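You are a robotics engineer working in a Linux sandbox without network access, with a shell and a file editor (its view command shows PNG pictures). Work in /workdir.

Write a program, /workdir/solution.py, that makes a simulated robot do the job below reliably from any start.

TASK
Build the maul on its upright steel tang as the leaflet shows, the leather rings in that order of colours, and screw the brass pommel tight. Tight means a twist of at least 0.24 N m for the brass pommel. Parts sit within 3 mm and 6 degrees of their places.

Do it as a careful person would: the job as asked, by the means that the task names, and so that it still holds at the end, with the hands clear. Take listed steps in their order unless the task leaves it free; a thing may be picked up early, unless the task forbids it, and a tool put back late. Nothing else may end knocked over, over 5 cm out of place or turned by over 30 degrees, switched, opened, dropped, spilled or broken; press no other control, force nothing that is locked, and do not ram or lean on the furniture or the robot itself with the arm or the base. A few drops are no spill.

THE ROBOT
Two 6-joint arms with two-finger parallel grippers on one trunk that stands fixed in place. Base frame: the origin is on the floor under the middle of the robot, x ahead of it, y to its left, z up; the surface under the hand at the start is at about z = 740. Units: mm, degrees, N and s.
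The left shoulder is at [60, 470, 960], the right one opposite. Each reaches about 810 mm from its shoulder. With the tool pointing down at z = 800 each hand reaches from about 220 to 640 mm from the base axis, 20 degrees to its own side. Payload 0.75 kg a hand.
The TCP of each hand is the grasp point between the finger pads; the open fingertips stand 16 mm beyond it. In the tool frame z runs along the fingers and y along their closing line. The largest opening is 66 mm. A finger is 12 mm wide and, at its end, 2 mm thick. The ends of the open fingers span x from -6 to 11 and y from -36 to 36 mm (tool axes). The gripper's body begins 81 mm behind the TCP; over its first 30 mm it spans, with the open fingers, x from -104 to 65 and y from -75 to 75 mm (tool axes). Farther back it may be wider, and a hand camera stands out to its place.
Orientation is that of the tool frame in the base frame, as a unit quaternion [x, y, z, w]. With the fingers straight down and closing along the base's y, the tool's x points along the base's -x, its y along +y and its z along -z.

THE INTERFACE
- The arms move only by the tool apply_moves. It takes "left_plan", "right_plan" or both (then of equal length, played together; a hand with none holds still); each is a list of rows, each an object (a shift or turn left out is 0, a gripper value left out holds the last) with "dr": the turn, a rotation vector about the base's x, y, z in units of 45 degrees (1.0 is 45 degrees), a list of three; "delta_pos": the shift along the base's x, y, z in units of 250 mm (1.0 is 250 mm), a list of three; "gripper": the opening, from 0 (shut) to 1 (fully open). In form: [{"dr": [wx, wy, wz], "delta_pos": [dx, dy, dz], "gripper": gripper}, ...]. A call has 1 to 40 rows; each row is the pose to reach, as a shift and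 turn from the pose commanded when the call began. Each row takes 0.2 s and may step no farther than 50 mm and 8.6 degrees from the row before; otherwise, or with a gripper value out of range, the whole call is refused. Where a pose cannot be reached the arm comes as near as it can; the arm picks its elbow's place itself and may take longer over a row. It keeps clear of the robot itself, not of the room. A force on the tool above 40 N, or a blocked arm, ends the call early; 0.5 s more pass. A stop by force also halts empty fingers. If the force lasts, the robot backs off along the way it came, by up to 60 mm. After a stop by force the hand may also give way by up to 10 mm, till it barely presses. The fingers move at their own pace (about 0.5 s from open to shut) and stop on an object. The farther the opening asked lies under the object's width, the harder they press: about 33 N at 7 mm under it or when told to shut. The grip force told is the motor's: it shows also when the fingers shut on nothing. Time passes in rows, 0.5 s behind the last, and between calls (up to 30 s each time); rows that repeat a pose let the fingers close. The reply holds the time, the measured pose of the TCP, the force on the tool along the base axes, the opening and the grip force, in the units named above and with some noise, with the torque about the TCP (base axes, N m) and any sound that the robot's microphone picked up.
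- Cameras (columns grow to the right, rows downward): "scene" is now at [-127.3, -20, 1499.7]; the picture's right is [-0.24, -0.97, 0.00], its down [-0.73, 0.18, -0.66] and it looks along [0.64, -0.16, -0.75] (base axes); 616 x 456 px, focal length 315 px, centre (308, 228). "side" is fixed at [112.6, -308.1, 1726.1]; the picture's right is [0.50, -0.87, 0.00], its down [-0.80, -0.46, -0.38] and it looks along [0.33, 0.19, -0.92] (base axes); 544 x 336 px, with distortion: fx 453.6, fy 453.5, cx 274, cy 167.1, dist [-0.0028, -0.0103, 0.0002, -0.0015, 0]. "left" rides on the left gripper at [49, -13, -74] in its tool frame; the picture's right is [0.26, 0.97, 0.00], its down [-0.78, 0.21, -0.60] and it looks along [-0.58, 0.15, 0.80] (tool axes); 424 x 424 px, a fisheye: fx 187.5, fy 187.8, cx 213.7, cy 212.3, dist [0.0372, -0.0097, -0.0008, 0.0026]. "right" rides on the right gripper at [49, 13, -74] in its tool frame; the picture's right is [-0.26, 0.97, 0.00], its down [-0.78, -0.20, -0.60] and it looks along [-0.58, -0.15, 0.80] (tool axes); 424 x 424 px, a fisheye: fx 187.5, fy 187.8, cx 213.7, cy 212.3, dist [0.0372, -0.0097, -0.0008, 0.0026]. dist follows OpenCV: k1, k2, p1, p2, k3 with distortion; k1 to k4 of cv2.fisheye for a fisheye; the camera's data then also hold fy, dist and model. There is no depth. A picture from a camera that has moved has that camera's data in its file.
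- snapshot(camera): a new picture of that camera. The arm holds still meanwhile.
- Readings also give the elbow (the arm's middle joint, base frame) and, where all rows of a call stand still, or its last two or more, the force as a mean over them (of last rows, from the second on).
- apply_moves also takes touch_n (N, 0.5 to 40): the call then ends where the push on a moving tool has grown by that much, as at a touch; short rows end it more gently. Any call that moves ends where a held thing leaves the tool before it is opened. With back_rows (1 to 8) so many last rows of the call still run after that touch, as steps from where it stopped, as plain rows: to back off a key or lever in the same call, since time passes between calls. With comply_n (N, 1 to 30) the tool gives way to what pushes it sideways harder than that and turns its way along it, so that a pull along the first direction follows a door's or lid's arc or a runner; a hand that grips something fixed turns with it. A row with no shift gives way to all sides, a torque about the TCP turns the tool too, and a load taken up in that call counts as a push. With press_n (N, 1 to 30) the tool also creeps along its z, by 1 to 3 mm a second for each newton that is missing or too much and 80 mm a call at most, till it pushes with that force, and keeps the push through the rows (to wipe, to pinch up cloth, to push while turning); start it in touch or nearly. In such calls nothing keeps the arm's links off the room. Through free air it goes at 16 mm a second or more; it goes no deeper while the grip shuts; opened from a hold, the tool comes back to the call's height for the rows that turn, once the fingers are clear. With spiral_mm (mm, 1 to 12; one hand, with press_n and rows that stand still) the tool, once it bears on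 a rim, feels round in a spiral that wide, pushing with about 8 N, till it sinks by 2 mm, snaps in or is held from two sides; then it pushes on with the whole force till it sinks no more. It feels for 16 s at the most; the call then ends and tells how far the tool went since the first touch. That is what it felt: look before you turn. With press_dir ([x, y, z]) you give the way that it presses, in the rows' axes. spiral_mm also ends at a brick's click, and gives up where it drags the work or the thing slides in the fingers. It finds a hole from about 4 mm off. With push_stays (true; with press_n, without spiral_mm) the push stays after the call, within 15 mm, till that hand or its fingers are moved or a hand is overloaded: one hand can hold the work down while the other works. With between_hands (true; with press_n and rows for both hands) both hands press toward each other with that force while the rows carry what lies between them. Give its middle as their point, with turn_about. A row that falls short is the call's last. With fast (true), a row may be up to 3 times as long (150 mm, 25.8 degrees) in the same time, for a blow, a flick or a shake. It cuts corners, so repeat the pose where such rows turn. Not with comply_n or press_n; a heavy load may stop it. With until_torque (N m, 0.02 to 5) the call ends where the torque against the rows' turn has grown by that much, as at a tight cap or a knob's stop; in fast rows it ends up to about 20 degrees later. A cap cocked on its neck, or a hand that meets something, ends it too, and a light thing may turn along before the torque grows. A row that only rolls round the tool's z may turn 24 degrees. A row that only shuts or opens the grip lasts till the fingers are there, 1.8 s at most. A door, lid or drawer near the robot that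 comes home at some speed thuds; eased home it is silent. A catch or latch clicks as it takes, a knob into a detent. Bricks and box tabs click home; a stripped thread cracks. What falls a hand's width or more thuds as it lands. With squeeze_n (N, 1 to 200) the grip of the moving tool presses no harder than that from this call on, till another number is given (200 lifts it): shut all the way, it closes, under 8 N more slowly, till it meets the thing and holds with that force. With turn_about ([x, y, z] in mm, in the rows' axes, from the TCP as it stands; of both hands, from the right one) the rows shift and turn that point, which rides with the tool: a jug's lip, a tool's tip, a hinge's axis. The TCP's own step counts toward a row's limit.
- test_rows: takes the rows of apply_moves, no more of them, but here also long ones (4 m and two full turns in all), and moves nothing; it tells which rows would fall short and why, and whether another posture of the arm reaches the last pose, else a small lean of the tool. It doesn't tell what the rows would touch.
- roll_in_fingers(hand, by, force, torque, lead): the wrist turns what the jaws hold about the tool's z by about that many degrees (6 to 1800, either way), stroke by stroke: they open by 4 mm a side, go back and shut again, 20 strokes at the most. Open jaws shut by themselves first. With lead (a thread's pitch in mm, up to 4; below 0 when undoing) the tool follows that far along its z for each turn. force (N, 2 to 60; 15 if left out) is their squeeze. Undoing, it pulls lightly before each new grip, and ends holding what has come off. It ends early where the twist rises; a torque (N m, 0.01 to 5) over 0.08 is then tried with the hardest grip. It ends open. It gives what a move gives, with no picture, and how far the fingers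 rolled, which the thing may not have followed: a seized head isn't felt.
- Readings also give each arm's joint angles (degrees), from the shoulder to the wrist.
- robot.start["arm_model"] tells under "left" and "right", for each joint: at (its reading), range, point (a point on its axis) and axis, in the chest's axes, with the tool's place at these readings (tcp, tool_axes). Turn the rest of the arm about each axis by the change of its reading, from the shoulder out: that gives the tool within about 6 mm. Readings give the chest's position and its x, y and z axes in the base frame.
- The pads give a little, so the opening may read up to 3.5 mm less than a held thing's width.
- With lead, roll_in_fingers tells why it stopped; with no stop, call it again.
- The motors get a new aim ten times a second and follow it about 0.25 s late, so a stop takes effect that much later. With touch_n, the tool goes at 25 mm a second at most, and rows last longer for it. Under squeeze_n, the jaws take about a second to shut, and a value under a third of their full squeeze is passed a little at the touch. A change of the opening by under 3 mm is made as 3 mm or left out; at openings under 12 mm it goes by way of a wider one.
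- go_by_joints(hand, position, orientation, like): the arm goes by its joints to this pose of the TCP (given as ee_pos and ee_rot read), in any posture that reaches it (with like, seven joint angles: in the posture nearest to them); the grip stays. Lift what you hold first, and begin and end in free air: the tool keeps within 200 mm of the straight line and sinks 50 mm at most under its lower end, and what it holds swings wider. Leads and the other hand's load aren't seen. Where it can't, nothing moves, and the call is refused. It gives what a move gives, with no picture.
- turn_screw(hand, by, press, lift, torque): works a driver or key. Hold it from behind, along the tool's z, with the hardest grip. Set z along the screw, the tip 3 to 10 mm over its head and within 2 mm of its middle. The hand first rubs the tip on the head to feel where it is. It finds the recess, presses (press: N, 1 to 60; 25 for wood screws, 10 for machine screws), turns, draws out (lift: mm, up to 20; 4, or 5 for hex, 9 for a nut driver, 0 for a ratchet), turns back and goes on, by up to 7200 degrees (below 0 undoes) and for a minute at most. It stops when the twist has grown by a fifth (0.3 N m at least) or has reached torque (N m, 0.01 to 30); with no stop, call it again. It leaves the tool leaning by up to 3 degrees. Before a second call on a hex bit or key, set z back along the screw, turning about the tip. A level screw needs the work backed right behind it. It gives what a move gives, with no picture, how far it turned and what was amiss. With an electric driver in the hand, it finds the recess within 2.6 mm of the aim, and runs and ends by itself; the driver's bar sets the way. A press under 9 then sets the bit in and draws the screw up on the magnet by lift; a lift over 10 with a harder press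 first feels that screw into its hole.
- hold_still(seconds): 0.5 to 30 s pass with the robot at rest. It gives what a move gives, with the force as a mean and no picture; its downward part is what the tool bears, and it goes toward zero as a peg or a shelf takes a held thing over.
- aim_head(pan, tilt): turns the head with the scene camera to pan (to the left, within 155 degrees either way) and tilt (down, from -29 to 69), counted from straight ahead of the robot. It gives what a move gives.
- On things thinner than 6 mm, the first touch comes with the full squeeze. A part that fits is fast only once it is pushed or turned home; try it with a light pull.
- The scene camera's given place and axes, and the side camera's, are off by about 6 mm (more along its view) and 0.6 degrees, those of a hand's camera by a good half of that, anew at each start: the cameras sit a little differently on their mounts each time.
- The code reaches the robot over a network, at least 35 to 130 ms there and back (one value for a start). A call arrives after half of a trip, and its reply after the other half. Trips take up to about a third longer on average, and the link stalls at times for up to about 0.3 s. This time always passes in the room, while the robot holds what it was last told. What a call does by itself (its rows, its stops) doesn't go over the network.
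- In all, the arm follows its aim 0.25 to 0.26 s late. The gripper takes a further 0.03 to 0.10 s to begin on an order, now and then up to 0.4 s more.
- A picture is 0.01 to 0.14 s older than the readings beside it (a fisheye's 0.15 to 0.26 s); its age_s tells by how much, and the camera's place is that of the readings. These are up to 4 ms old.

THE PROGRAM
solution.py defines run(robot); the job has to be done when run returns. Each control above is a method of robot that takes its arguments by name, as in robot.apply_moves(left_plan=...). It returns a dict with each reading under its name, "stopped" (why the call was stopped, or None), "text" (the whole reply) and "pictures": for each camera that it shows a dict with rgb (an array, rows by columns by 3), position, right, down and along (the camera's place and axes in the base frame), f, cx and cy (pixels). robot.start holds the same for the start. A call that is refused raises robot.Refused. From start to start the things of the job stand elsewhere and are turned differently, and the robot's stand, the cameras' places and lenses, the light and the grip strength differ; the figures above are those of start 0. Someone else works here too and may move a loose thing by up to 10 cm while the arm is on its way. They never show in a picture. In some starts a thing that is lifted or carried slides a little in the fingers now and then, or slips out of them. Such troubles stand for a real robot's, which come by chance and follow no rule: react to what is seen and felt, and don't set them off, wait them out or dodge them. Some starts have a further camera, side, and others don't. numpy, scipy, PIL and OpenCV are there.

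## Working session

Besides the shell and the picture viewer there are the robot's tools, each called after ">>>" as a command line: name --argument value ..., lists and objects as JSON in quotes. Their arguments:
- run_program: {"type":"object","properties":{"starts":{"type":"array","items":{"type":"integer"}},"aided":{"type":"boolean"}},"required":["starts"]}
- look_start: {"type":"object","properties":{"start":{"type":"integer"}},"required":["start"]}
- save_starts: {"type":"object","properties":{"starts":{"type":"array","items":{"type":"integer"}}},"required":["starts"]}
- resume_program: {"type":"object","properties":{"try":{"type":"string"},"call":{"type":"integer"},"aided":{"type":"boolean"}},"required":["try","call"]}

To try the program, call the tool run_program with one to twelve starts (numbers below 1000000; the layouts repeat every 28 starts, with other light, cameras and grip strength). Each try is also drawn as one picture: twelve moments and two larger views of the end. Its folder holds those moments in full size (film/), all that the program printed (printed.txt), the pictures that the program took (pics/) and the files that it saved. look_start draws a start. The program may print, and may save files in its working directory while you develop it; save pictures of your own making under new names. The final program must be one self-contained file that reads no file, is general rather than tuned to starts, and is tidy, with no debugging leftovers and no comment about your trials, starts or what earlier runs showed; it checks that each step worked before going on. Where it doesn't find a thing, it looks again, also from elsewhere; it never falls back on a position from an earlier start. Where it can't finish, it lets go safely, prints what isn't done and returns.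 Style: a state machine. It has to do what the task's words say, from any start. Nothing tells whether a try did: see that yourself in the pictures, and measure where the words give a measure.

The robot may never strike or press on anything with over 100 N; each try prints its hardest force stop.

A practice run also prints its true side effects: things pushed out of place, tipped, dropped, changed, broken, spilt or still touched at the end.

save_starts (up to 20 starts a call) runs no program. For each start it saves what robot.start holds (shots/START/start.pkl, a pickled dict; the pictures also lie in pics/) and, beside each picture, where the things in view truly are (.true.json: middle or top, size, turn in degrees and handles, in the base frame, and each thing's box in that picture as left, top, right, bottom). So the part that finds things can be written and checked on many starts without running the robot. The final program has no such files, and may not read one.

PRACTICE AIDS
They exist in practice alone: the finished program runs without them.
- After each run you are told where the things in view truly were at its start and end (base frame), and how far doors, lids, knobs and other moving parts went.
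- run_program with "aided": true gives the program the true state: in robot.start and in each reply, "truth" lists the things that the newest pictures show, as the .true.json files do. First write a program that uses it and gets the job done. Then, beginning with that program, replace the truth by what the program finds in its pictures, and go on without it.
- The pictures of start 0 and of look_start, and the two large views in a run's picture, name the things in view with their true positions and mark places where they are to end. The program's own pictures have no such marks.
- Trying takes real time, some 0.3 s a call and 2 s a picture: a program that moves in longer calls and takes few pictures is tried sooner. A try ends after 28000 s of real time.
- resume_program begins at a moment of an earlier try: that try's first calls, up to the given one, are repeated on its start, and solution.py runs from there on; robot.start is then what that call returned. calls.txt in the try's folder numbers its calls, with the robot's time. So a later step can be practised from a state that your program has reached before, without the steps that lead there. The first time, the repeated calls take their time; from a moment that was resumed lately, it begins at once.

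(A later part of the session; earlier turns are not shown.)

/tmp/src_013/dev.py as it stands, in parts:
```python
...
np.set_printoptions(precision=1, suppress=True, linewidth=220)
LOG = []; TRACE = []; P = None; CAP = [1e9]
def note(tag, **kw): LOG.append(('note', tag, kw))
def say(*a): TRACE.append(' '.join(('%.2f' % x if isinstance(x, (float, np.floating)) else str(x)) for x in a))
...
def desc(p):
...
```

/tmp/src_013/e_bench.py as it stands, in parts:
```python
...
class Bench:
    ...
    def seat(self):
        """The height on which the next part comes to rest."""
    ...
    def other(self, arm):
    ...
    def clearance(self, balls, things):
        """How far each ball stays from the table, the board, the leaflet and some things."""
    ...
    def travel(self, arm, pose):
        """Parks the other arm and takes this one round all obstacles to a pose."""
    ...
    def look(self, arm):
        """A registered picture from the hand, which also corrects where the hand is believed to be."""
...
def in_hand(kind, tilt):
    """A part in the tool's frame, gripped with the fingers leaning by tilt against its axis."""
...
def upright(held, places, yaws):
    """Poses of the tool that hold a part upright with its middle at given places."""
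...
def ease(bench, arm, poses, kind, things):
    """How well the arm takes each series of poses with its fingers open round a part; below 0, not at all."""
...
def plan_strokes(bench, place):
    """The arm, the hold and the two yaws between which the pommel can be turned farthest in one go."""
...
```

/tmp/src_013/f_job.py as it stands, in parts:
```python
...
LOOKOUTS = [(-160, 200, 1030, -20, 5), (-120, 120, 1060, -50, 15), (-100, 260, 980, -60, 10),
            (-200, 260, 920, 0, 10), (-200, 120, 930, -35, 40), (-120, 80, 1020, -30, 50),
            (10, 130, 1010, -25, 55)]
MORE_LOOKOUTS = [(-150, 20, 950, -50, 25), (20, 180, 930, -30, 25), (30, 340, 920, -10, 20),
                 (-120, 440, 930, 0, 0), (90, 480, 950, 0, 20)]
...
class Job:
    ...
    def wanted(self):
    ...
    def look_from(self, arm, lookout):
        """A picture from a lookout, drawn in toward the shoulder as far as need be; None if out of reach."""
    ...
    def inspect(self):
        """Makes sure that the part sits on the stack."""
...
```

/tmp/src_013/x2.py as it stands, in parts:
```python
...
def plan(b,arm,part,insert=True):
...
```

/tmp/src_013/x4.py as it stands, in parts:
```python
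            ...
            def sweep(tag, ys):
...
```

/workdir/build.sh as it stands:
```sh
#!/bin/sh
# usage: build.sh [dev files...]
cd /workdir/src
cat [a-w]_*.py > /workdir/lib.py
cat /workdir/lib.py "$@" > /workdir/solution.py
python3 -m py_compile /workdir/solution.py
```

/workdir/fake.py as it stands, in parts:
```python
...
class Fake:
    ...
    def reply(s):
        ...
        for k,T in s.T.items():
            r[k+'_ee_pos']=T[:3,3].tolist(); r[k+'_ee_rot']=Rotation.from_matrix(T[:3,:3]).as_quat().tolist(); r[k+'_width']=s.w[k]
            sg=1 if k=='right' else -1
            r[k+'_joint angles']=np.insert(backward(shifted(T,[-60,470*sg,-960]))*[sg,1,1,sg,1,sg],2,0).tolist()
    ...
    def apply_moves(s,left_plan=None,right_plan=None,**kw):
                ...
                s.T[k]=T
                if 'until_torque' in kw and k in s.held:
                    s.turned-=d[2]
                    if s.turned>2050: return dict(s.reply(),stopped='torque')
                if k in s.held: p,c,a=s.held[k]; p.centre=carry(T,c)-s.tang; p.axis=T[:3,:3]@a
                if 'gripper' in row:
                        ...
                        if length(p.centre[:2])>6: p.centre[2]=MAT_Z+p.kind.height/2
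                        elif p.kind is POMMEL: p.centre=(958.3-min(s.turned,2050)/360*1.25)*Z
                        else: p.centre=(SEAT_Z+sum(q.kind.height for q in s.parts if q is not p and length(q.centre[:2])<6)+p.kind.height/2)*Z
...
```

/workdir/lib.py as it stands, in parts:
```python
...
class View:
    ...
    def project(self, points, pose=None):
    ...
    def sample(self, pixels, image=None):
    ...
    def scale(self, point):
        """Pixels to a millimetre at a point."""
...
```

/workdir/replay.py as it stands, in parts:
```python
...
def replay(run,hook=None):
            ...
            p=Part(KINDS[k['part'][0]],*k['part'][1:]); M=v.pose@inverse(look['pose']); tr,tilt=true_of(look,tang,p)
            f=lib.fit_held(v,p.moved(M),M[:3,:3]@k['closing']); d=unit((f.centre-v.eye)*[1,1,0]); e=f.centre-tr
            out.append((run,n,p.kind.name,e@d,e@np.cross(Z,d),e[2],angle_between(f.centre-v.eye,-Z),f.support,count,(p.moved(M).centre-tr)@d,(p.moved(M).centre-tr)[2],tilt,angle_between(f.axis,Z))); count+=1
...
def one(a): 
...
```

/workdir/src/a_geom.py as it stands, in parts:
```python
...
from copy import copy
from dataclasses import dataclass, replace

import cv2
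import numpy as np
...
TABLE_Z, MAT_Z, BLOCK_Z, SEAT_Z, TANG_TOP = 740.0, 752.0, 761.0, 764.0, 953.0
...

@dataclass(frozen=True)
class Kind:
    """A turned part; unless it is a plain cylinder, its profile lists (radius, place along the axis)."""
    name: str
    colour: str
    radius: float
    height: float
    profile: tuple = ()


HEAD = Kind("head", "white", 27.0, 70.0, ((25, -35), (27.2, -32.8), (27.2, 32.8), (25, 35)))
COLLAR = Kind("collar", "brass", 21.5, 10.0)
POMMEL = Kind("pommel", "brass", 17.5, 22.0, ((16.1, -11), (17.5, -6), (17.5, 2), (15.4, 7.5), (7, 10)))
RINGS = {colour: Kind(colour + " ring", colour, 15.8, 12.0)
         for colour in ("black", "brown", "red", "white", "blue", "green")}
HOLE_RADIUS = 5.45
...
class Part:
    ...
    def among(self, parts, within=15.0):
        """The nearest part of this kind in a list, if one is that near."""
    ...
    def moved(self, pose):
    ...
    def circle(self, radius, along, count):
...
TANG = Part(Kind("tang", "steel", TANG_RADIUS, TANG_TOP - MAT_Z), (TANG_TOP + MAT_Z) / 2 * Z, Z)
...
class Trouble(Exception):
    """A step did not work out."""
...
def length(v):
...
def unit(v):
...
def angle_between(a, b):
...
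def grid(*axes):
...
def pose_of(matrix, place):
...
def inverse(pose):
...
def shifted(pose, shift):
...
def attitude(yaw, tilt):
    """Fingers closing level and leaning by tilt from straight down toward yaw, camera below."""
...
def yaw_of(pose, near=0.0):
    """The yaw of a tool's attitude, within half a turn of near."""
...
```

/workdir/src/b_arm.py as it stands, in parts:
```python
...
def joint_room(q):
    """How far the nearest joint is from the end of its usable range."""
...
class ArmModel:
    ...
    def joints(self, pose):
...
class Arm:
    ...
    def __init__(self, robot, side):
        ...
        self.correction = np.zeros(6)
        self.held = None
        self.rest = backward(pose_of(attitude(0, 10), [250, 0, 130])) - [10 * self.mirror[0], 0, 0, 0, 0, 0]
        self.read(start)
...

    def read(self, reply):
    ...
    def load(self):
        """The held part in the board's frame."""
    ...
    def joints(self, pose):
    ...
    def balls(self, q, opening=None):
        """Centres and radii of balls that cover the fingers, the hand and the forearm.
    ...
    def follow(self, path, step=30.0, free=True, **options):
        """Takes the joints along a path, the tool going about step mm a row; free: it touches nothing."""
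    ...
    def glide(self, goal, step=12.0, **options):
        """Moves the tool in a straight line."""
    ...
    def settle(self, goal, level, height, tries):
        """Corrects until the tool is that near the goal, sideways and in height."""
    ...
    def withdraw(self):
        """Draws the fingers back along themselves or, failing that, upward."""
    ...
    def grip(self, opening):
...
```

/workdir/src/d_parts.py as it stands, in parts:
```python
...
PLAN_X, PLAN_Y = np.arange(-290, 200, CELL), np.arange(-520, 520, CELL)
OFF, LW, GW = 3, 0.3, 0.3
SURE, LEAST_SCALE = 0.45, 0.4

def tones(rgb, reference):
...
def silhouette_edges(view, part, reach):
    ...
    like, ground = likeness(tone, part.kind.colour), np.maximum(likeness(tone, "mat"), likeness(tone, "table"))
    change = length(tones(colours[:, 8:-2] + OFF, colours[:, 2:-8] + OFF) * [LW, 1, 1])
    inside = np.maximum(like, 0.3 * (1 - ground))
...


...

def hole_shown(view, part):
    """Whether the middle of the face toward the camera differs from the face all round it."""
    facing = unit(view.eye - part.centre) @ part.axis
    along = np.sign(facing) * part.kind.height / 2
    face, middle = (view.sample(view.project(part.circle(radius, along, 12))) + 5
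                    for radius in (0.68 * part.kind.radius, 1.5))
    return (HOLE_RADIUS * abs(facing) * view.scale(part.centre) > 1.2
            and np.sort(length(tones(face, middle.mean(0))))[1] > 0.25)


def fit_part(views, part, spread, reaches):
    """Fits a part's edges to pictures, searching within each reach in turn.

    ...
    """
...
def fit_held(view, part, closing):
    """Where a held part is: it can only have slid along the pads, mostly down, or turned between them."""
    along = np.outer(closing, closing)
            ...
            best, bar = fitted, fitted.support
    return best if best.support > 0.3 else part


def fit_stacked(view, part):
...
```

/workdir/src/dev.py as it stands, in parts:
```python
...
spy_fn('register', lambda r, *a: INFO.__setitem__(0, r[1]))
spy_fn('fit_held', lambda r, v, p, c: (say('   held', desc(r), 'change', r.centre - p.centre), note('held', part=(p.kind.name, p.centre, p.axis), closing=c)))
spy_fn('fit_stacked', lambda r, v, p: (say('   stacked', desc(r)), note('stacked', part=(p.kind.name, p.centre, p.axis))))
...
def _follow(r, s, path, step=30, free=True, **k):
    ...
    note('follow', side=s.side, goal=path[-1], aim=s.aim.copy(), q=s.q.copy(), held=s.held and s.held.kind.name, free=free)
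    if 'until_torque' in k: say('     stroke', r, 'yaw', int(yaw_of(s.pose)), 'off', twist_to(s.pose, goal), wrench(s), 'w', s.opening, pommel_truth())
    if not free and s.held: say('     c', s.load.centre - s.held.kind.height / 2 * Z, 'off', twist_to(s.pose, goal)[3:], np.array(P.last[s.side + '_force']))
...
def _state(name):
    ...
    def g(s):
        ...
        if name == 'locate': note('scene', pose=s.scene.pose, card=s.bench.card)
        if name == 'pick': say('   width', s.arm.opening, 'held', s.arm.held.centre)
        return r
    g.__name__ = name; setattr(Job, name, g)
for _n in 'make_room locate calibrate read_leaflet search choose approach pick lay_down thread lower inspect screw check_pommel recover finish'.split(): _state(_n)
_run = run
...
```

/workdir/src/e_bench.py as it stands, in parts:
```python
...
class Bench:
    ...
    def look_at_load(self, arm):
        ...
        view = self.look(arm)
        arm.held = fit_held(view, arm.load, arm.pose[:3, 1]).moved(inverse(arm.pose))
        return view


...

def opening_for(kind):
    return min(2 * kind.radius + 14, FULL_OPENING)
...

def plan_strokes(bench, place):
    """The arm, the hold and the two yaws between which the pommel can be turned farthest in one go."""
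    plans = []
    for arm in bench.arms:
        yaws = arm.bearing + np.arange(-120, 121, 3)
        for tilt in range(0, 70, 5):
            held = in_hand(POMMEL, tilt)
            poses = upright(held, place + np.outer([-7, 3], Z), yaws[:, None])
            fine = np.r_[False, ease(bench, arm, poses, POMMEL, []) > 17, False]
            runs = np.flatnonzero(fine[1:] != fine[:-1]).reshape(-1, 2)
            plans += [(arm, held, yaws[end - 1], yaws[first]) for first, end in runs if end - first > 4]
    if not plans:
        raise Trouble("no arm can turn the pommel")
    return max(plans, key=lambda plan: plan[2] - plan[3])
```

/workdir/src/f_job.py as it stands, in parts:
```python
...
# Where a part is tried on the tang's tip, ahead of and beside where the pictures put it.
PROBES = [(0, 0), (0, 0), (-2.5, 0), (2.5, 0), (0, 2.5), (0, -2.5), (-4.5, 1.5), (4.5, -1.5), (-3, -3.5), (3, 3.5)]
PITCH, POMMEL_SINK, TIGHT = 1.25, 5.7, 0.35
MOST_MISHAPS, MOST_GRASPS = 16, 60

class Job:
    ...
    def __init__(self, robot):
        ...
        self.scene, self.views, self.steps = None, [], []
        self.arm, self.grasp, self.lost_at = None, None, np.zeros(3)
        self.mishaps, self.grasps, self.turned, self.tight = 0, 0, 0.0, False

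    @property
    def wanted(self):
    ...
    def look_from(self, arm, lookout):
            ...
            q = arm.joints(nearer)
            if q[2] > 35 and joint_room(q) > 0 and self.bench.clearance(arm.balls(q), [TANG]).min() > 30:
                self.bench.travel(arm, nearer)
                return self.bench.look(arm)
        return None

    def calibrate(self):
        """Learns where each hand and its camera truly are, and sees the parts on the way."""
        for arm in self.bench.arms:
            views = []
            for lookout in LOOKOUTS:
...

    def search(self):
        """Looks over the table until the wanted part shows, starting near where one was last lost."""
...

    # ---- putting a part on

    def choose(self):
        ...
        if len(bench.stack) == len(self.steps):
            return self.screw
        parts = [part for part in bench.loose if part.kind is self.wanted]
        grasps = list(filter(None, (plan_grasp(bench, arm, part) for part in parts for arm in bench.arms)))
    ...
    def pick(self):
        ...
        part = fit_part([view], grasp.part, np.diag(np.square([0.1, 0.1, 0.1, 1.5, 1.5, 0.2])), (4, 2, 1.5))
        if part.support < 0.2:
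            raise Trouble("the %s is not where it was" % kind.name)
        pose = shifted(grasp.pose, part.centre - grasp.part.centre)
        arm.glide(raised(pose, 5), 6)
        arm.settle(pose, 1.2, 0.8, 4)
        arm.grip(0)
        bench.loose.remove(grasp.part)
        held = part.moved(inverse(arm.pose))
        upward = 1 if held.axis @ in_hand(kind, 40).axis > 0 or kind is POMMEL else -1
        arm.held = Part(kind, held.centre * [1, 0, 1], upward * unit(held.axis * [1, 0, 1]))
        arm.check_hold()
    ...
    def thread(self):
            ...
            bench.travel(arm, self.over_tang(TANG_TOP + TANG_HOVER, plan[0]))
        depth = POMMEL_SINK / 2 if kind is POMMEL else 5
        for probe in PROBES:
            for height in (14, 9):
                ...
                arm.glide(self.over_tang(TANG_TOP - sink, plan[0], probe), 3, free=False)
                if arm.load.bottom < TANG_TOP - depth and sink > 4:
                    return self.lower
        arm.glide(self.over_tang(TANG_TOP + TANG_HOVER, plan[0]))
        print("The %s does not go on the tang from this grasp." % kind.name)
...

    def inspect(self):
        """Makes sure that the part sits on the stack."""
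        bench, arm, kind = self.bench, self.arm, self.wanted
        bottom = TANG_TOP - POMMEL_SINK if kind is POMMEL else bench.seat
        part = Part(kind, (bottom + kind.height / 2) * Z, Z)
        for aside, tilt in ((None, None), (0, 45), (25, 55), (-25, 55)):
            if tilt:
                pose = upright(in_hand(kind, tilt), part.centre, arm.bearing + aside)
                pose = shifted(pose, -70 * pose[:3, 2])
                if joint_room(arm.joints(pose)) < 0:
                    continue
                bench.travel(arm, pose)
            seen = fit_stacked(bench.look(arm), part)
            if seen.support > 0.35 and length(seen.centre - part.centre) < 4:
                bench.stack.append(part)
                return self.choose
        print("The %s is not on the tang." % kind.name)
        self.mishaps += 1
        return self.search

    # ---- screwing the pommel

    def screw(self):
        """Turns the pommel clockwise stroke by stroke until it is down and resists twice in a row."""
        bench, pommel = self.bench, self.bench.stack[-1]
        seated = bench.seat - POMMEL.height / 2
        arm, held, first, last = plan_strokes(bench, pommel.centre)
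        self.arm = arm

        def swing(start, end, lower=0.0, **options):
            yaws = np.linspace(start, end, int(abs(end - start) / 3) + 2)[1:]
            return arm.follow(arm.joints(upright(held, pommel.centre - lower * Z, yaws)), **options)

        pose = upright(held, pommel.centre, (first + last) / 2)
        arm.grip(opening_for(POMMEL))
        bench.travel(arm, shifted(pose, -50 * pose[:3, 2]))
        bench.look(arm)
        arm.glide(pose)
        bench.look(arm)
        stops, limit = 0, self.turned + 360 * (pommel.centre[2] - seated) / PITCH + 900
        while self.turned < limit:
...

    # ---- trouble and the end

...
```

```bash
cd /workdir; export OMP_NUM_THREADS=1 OPENBLAS_NUM_THREADS=1; python - <<'E'
p='src/d_parts.py'; s=open(p).read()
s=s.replace('OFF, LW, GW = 3, 0.3, 0.3\n','').replace('colours[:, 8:-2] + OFF, colours[:, 2:-8] + OFF) * [LW, 1, 1]','colours[:, 8:-2] + 5, colours[:, 2:-8] + 5) * [0.4, 1, 1]').replace('11, GW)','11, 0.4)')
a=s.index('def hole_shown'); b=s.index('def fit_part')
s=s[:a]+'''def hole_shown(view, part):
    """Whether a spot near the middle of the face toward the camera differs from the face all round it."""
    facing = unit(view.eye - part.centre) @ part.axis
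    along = np.sign(facing) * part.kind.height / 2
    face, middle = (view.sample(view.project(part.circle(radius, along, 12))) + 5
                    for radius in (0.68 * part.kind.radius, 2.0))
    contrast = np.sort(length(tones(face, middle[:, None])))[:, 2].max()
    return HOLE_RADIUS * abs(facing) * view.scale(part.centre) > 1 and contrast > 0.3


'''+s[b:]
s=s.replace('''    """Where a held part is: it can only have slid along the pads, mostly down, or turned between them."""''','''    """Where a part is that was gripped as given, or None.

    It can only have slid along the pads, mostly down, or turned between them.
    """''').replace('return best if best.support > 0.3 else part','return best if best.support > 0.3 else None')
open(p,'w').write(s)

p='src/b_arm.py'; s=open(p).read()
s=s.replace('''        self.held = None
        self.rest''','''        self.gripped = self.held = None
        self.rest''')
open(p,'w').write(s)

p='src/e_bench.py'; s=open(p).read()
s=s.replace('''        arm.held = fit_held(view, arm.load, arm.pose[:3, 1]).moved(inverse(arm.pose))
''','''        seen = fit_held(view, arm.gripped.moved(arm.pose), arm.pose[:3, 1])
        if seen:
            arm.held = seen.moved(inverse(arm.pose))
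''')
a=s.index('def plan_strokes')
s=s[:a]+'''def plan_strokes(bench, place):
    """The way in which the pommel can be turned farthest in one go."""
    plans = []
    for arm in bench.arms:
        yaws = arm.bearing + np.arange(-120, 121, 3)
        for tilt in range(0, 70, 5):
            held = in_hand(POMMEL, tilt)
            poses = upright(held, place + np.outer([-7, 3], Z), yaws[:, None])
            fine = np.r_[False, ease(bench, arm, poses, POMMEL, []) > 17, False]
            runs = np.flatnonzero(fine[1:] != fine[:-1]).reshape(-1, 2)
            plans += [Strokes(arm, held, yaws[end - 1], yaws[first]) for first, end in runs if end - first > 12]
    if not plans:
        raise Trouble("no arm can turn the pommel")
    return max(plans, key=lambda plan: plan.first - plan.last)


def plan_vantages(bench, point, tilts):
    """Up to three arms with poses in which their cameras show a point large, each from another side."""
    options, chosen = [], []
    for arm in bench.arms:
        matrices = attitude(*grid(range(-180, 180, 15), tilts).T)
        poses = pose_of(matrices, point - 75 * matrices[..., 2])
        q = arm.joints(poses)
        gaps = bench.clearance(arm.balls(q), bench.fixed + bench.loose).min(-1)
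        options += [(np.abs(q[k] - arm.q).max(), arm, poses[k])
                    for k in np.flatnonzero((joint_room(q) > 5) & (gaps > 15))]
    for _, arm, pose in sorted(options, key=lambda option: option[0]):
        if all(angle_between(pose[:3, 1], other[:3, 1]) > 40 for _, other in chosen):
            chosen.append((arm, pose))
    return chosen[:3]
'''
s=s.replace('''def opening_for(kind):''','''@dataclass
class Strokes:
    """A way to turn the pommel: how the arm holds it, and the yaws at which a stroke begins and ends."""
    arm: Arm
    held: Part
    first: float
    last: float

    @property
    def middle(self):
        return (self.first + self.last) / 2


def opening_for(kind):''')
open(p,'w').write(s)

p='src/f_job.py'; s=open(p).read()
a=s.index('PROBES = '); b=s.index('MOST_MISHAPS,')
s=s[:a]+'''PROBES = [(0, 0), (0, 0), (-2.5, 0), (2.5, 0), (0, 2.5), (0, -2.5), (-5, 0), (5, 0), (-3, -3), (3, 3)]
# The thread's pitch, how far the pommel drops over the tang's tip, and its place when it is home.
PITCH, POMMEL_SINK, POMMEL_HOME = 1.25, 5.7, 951.0
# Twists on the pommel, beyond the drag of the arm's own joints: it begins to bind, and it is tight.
BINDING, TIGHT = 0.14, 0.24
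SHORT_STROKE, LAST_STRETCH = 12.0, 0.85
'''+s[b:]
s=s.replace('''        self.arm, self.grasp, self.lost_at = None, None, np.zeros(3)
        self.mishaps, self.grasps, self.turned, self.tight = 0, 0, 0.0, False
''','''        self.arm, self.grasp, self.lost_at = None, None, np.zeros(3)
        self.strokes, self.drags, self.twists = None, [], []
        self.mishaps, self.grasps, self.tight = 0, 0, False
''')
s=s.replace('''            if q[2] > 35 and joint_room(q) > 0 and self.bench.clearance(arm.balls(q), [TANG]).min() > 30:
                self.bench.travel(arm, nearer)
                return self.bench.look(arm)
        return None
''','''            if q[2] > 35 and joint_room(q) > 0 and self.bench.clearance(arm.balls(q), [TANG]).min() > 30:
                return self.visit(arm, nearer)
        return None

    def visit(self, arm, pose):
        self.arm = arm
        self.bench.travel(arm, pose)
        return self.bench.look(arm)
''')
a=s.index('    def search(self)'); b=s.index('    # ---- putting a part on')
s=s[:a]+'''    def sweep(self):
        """Pictures of the table: from near where a part was last lost, from all over, then of likely spots."""
        bench, views = self.bench, []
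        for arm in sorted(bench.arms, key=lambda one: length(one.base - self.lost_at)):
            lost_at = self.lost_at[:2] * [1, -arm.mirror[0]]
            for lookout in sorted(LOOKOUTS[:5] + MORE_LOOKOUTS, key=lambda place: length(place[:2] - lost_at)):
                views += filter(None, [self.look_from(arm, lookout)])
                yield views[-2:]
        spots = (spot_head if self.wanted is HEAD else spot_small_parts)(views, bench.fixed + bench.loose)
        for _, spot, _ in sorted((found for found in spots if found[2] is self.wanted),
                                 key=lambda found: -found[0])[:3]:
            for arm, pose in plan_vantages(bench, spot + (MAT_Z + self.wanted.height) * Z, (10, 30, 50)):
                views.append(self.visit(arm, pose))
                yield views[-2:]

    def search(self):
        """Looks over the table until the wanted part shows."""
        bench, known = self.bench, list(self.bench.loose)
        for views in self.sweep():
            bench.review(views)
            if any(part.kind is self.wanted and not part.among(known) for part in bench.loose):
                return self.choose
        if any(part.kind is self.wanted for part in bench.loose):
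            return self.choose
        raise Trouble("the %s is nowhere to be seen" % self.wanted.name)

'''+s[b:]
s=s.replace('''            return self.screw
''','''            return self.reach_pommel
''')
s=s.replace('''        if part.support < 0.2:
            raise Trouble("the %s is not where it was" % kind.name)
''','''        bench.loose.remove(grasp.part)
        if part.support < 0.25:
            raise Trouble("the %s is not where it was" % kind.name)
''').replace('''        arm.grip(0)
        bench.loose.remove(grasp.part)
''','''        arm.grip(0)
''').replace('arm.held = Part(kind, held.centre * [1, 0, 1]','arm.gripped = arm.held = Part(kind, held.centre * [1, 0, 1]')
s=s.replace('''        depth = POMMEL_SINK / 2 if kind is POMMEL else 5
''','''        enough = POMMEL_SINK / 2 if kind is POMMEL else 5
''').replace('''                if arm.load.bottom < TANG_TOP - depth and sink > 4:
                    return self.lower
''','''                depth = TANG_TOP - arm.load.bottom
                if sink > 4 and depth > enough:
                    return self.lower
                if sink > 4 and depth < 2:
                    break
''')
a=s.index('    def inspect(self)'); b=s.index('    # ---- trouble and the end')
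s=s[:a]+'''    def inspect(self):
        """Makes sure that the part sits on the stack."""
        bench, kind = self.bench, self.wanted
        bottom = TANG_TOP - POMMEL_SINK if kind is POMMEL else bench.seat
        part = Part(kind, (bottom + kind.height / 2) * Z, Z)
        for view in chain([bench.look(self.arm)], self.side_views(part)):
            seen = fit_stacked(view, part)
            if seen.support > 0.35 and length(seen.centre - part.centre) < 4:
                bench.stack.append(part)
                return self.choose
        print("The %s is not on the tang." % kind.name)
        self.mishaps += 1
        return self.search

    def side_views(self, part):
        for arm, pose in plan_vantages(self.bench, part.centre, (45, 55)):
            yield self.visit(arm, pose)

    # ---- screwing the pommel

    @property
    def pommel(self):
        """The pommel on the tang; its height is reckoned from how far it has been turned."""
        return self.bench.stack[-1]

    def round_pommel(self, yaws, lower=0.0):
        return upright(self.strokes.held, (max(self.pommel.centre[2], POMMEL_HOME) - lower) * Z, yaws)

    def swing(self, yaw, lower=0.0, **options):
        """Takes the hand round the tang to a yaw."""
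        start = yaw_of(self.arm.pose, self.strokes.middle)
        yaws = np.linspace(start, yaw, int(abs(yaw - start) / 3) + 2)[1:]
        return self.arm.follow(self.arm.joints(self.round_pommel(yaws, lower)), **options)

    def seize(self):
        """Grips the pommel where a stroke begins."""
        arm, first = self.arm, self.strokes.first
        self.swing(first, step=44)
        arm.settle(self.round_pommel(first), 1.2, 1.2, 3)
        arm.grip(0)
        if abs(arm.opening - 2 * POMMEL.radius) > 5:
            raise Trouble("the fingers do not close on the pommel")

    def stroke(self, angle, **options):
        """Turns the gripped pommel clockwise, pressing lightly; False if a stop ended that."""
        start = yaw_of(self.arm.pose, self.strokes.middle)
        whole = self.swing(start - angle, 1.5, free=False, **options)
        self.pommel.centre -= PITCH * (start - yaw_of(self.arm.pose, self.strokes.middle)) / 360 * Z
        return whole

    def reach_pommel(self):
        """Puts the open fingers round the pommel and looks from both ends of a stroke."""
        bench = self.bench
        self.strokes = plan_strokes(bench, self.pommel.centre)
        arm, pose = self.strokes.arm, self.round_pommel(self.strokes.middle)
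        arm.grip(opening_for(POMMEL))
        self.visit(arm, shifted(pose, -50 * pose[:3, 2]))
        arm.glide(pose)
        for yaw in (self.strokes.last, self.strokes.first):
            self.swing(yaw, step=44)
            bench.look(arm)
        return self.run_down

    def run_down(self):
        """One long stroke, while the pommel is well above its seat."""
        to_go = 360 * (self.pommel.centre[2] - POMMEL_HOME - LAST_STRETCH) / PITCH
        if to_go < 3 * SHORT_STROKE:
            return self.tighten
        self.seize()
        whole = self.stroke(min(to_go, self.strokes.first - self.strokes.last), step=36, until_torque=TIGHT)
        if whole:
            self.drags.append(self.arm.torque[2])
        self.arm.grip(opening_for(POMMEL))
        return self.run_down if whole else self.tighten

    def tighten(self):
        """A few short strokes, with the twist read after each.

        They are short because fingers that slip round a tight pommel lever the tang out of its socket.
        """
        self.seize()
        for _ in range(3):
            self.stroke(SHORT_STROKE, step=16)
            self.twists.append(self.arm.torque[2] - np.median(self.drags or [0.1]))
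            binding = max(self.twists[-3:]) > BINDING
            if binding:
                break
        self.arm.grip(opening_for(POMMEL))
        if self.firm or np.sum(np.array(self.twists) > BINDING) > 12 or self.pommel.centre[2] < POMMEL_HOME - 2.5:
            self.arm.withdraw()
            return self.check_pommel
        return self.tighten if binding else self.run_down

    @property
    def firm(self):
        return np.sum(np.array(self.twists) > TIGHT) >= 3

    def check_pommel(self):
        """Makes sure that the pommel is down on the rings."""
        for view in self.side_views(self.pommel):
            seen = fit_stacked(view, Part(POMMEL, (POMMEL_HOME + 2) * Z, Z))
            if seen.support > 0.35 and seen.centre[2] > POMMEL_HOME + 2.5:
                self.pommel.centre, self.twists = (seen.centre[2] - 1) * Z, []
                raise Trouble("the pommel is still above its seat")
            if seen.support > 0.35:
                self.tight = self.firm
                break
        return self.finish

'''+s[b:]
open(p,'w').write(s)
p='src/a_geom.py'; s=open(p).read()
s=s.replace('from dataclasses import dataclass, replace\n','from dataclasses import dataclass, replace\nfrom itertools import chain\n')
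open(p,'w').write(s)

p='src/dev.py'; s=open(p).read()
s=s.replace("(say('   held', desc(r), 'change', r.centre - p.centre),","(say('   held', r and desc(r), 'change', r and r.centre - p.centre),")
s=s.replace("""    if 'until_torque' in k: say(""","""    if not free and not s.held and s.opening < 40: say(""")
s=s.replace("inspect screw check_pommel","inspect reach_pommel run_down tighten check_pommel")
s=s.replace("        if name == 'pick':","        if name == 'tighten': say('   twists', np.round(s.twists[-3:], 2).tolist(), 'z', s.pommel.centre[2])\n        if name == 'pick':")
open(p,'w').write(s)
p='fake.py'; s=open(p).read()
s=s.replace("""                if 'until_torque' in kw and k in s.held:
                    s.turned-=d[2]
                    if s.turned>2050: return dict(s.reply(),stopped='torque')
""","""                if k in s.held and s.held[k][0].kind is POMMEL and s.held[k][0].centre[2]<958.4 and length(s.held[k][0].centre[:2])<6:
                    s.turned-=d[2]
                    if s.turned>2100 and 'until_torque' in kw: return dict(s.reply(),stopped='torque')
""").replace("r[k+'_width']=s.w[k]\n","r[k+'_width']=s.w[k]; r[k+'_wrist_torque']=[0,0,.08+.35*(s.turned>2100)]\n").replace('min(s.turned,2050)','min(s.turned,2100)')
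open(p,'w').write(s)
E
sed -i "s/f=lib.fit_held(v,p.moved(M),M\[:3,:3\]@k\['closing'\]);/f=lib.fit_held(v,p.moved(M),M[:3,:3]@k['closing']) or p.moved(M);/" replay.py
sh build.sh dev.py; time python fake.py 2; tail -32 /tmp/trace.txt | cut -c1-150
```

```text
The leaflet's rings: black, brown, brown, white, red, white, brown, black
Done: the maul is built and its pommel is tight.
calls 439 time 782 cpu 20
tighten [call 403, 720 s]
     stroke True yaw 88 off [ 0.1 -0.  -0.  -0.4  0.6  0.4] [-0.7 -0.1 -1.1] [0, 0, np.float64(0.08)] w 33.50 []
     stroke True yaw 76 off [ 0.  -0.   0.  -0.4  0.4  0.3] [-0.7 -0.1 -1.1] [0, 0, np.float64(0.08)] w 33.50 []
     stroke True yaw 64 off [ 0.  -0.   0.  -0.4  0.4  0.3] [-0.7 -0.1 -1.1] [0, 0, np.float64(0.08)] w 33.50 []
   twists [0.0, 0.0, 0.0] z 951.35
run_down [call 409, 730 s]
tighten [call 409, 730 s]
     stroke True yaw 88 off [ 0.1 -0.  -0.  -0.4  0.6  0.4] [-0.7 -0.1 -1.1] [0, 0, np.float64(0.08)] w 33.50 []
     stroke True yaw 76 off [ 0.  -0.   0.  -0.4  0.4  0.3] [-0.7 -0.1 -1.1] [0, 0, np.float64(0.08)] w 33.50 []
     stroke True yaw 64 off [ 0.  -0.   0.  -0.4  0.4  0.3] [-0.7 -0.1 -1.1] [0, 0, np.float64(0.08)] w 33.50 []
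   twists [0.0, 0.0, 0.0] z 951.23
run_down [call 415, 741 s]
tighten [call 415, 741 s]
     stroke True yaw 88 off [ 0.1 -0.  -0.  -0.4  0.6  0.4] [-0.7 -0.1 -1.1] [0, 0, np.float64(0.08)] w 33.50 []
     stroke True yaw 76 off [ 0.  -0.   0.  -0.4  0.4  0.3] [-0.7 -0.1 -1.1] [0, 0, np.float64(0.08)] w 33.50 []
     stroke True yaw 64 off [ 0.  -0.   0.  -0.4  0.4  0.3] [-0.7 -0.1 -1.1] [0, 0, np.float64(0.08)] w 33.50 []
   twists [0.0, 0.0, 0.0] z 951.10
run_down [call 421, 751 s]
tighten [call 421, 751 s]
     stroke True yaw 88 off [ 0.1 -0.  -0.  -0.4  0.6  0.4] [-0.7 -0.1 -1.1] [0, 0, np.float64(0.08)] w 33.50 []
     stroke True yaw 76 off [ 0.  -0.   0.  -0.4  0.4  0.3] [-0.7 -0.1 -1.1] [0, 0, np.float64(0.08)] w 33.50 []
     stroke True yaw 64 off [ 0.  -0.   0.  -0.4  0.4  0.3] [-0.7 -0.1 -1.1] [0, 0, np.float64(0.43)] w 33.50 []
   twists [0.0, 0.0, 0.35] z 950.98
tighten [call 427, 761 s]
     stroke True yaw 88 off [ 0.1 -0.  -0.  -0.4  0.6  0.4] [-0.7 -0.1 -1.1] [0, 0, np.float64(0.43)] w 33.50 []
   twists [0.0, 0.35, 0.35] z 950.93
tighten [call 431, 767 s]
     stroke True yaw 88 off [ 0.1 -0.   0.  -0.4  0.6  0.4] [-0.7 -0.1 -1.1] [0, 0, np.float64(0.43)] w 33.50 []
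   twists [0.35, 0.35, 0.35] z 950.89
check_pommel [call 436, 775 s]
   stacked pommel [ -0.3  -0.3 950.8] 0 s1.00 err [-0.3 -0.3 -0.2] tilt 0
finish [call 438, 776 s]
real	0m20.333s
user	0m19.449s
sys	0m0.574s
```

```bash
cd /workdir; sed -i 's/CAP = \[1e9\]/CAP = [1500]/' src/dev.py; sh build.sh dev.py; export OMP_NUM_THREADS=1 OPENBLAS_NUM_THREADS=1; python fake.py 18 & python fake.py 26; wait
```

```text
The leaflet's rings: black, brown, brown, white, red, white, brown, black
Done: the maul is built and its pommel is tight.
calls 405 time 754 cpu 16
The leaflet's rings: black, brown, brown, white, red, white, brown, black
Done: the maul is built and its pommel is tight.
calls 497 time 881 cpu 22
```

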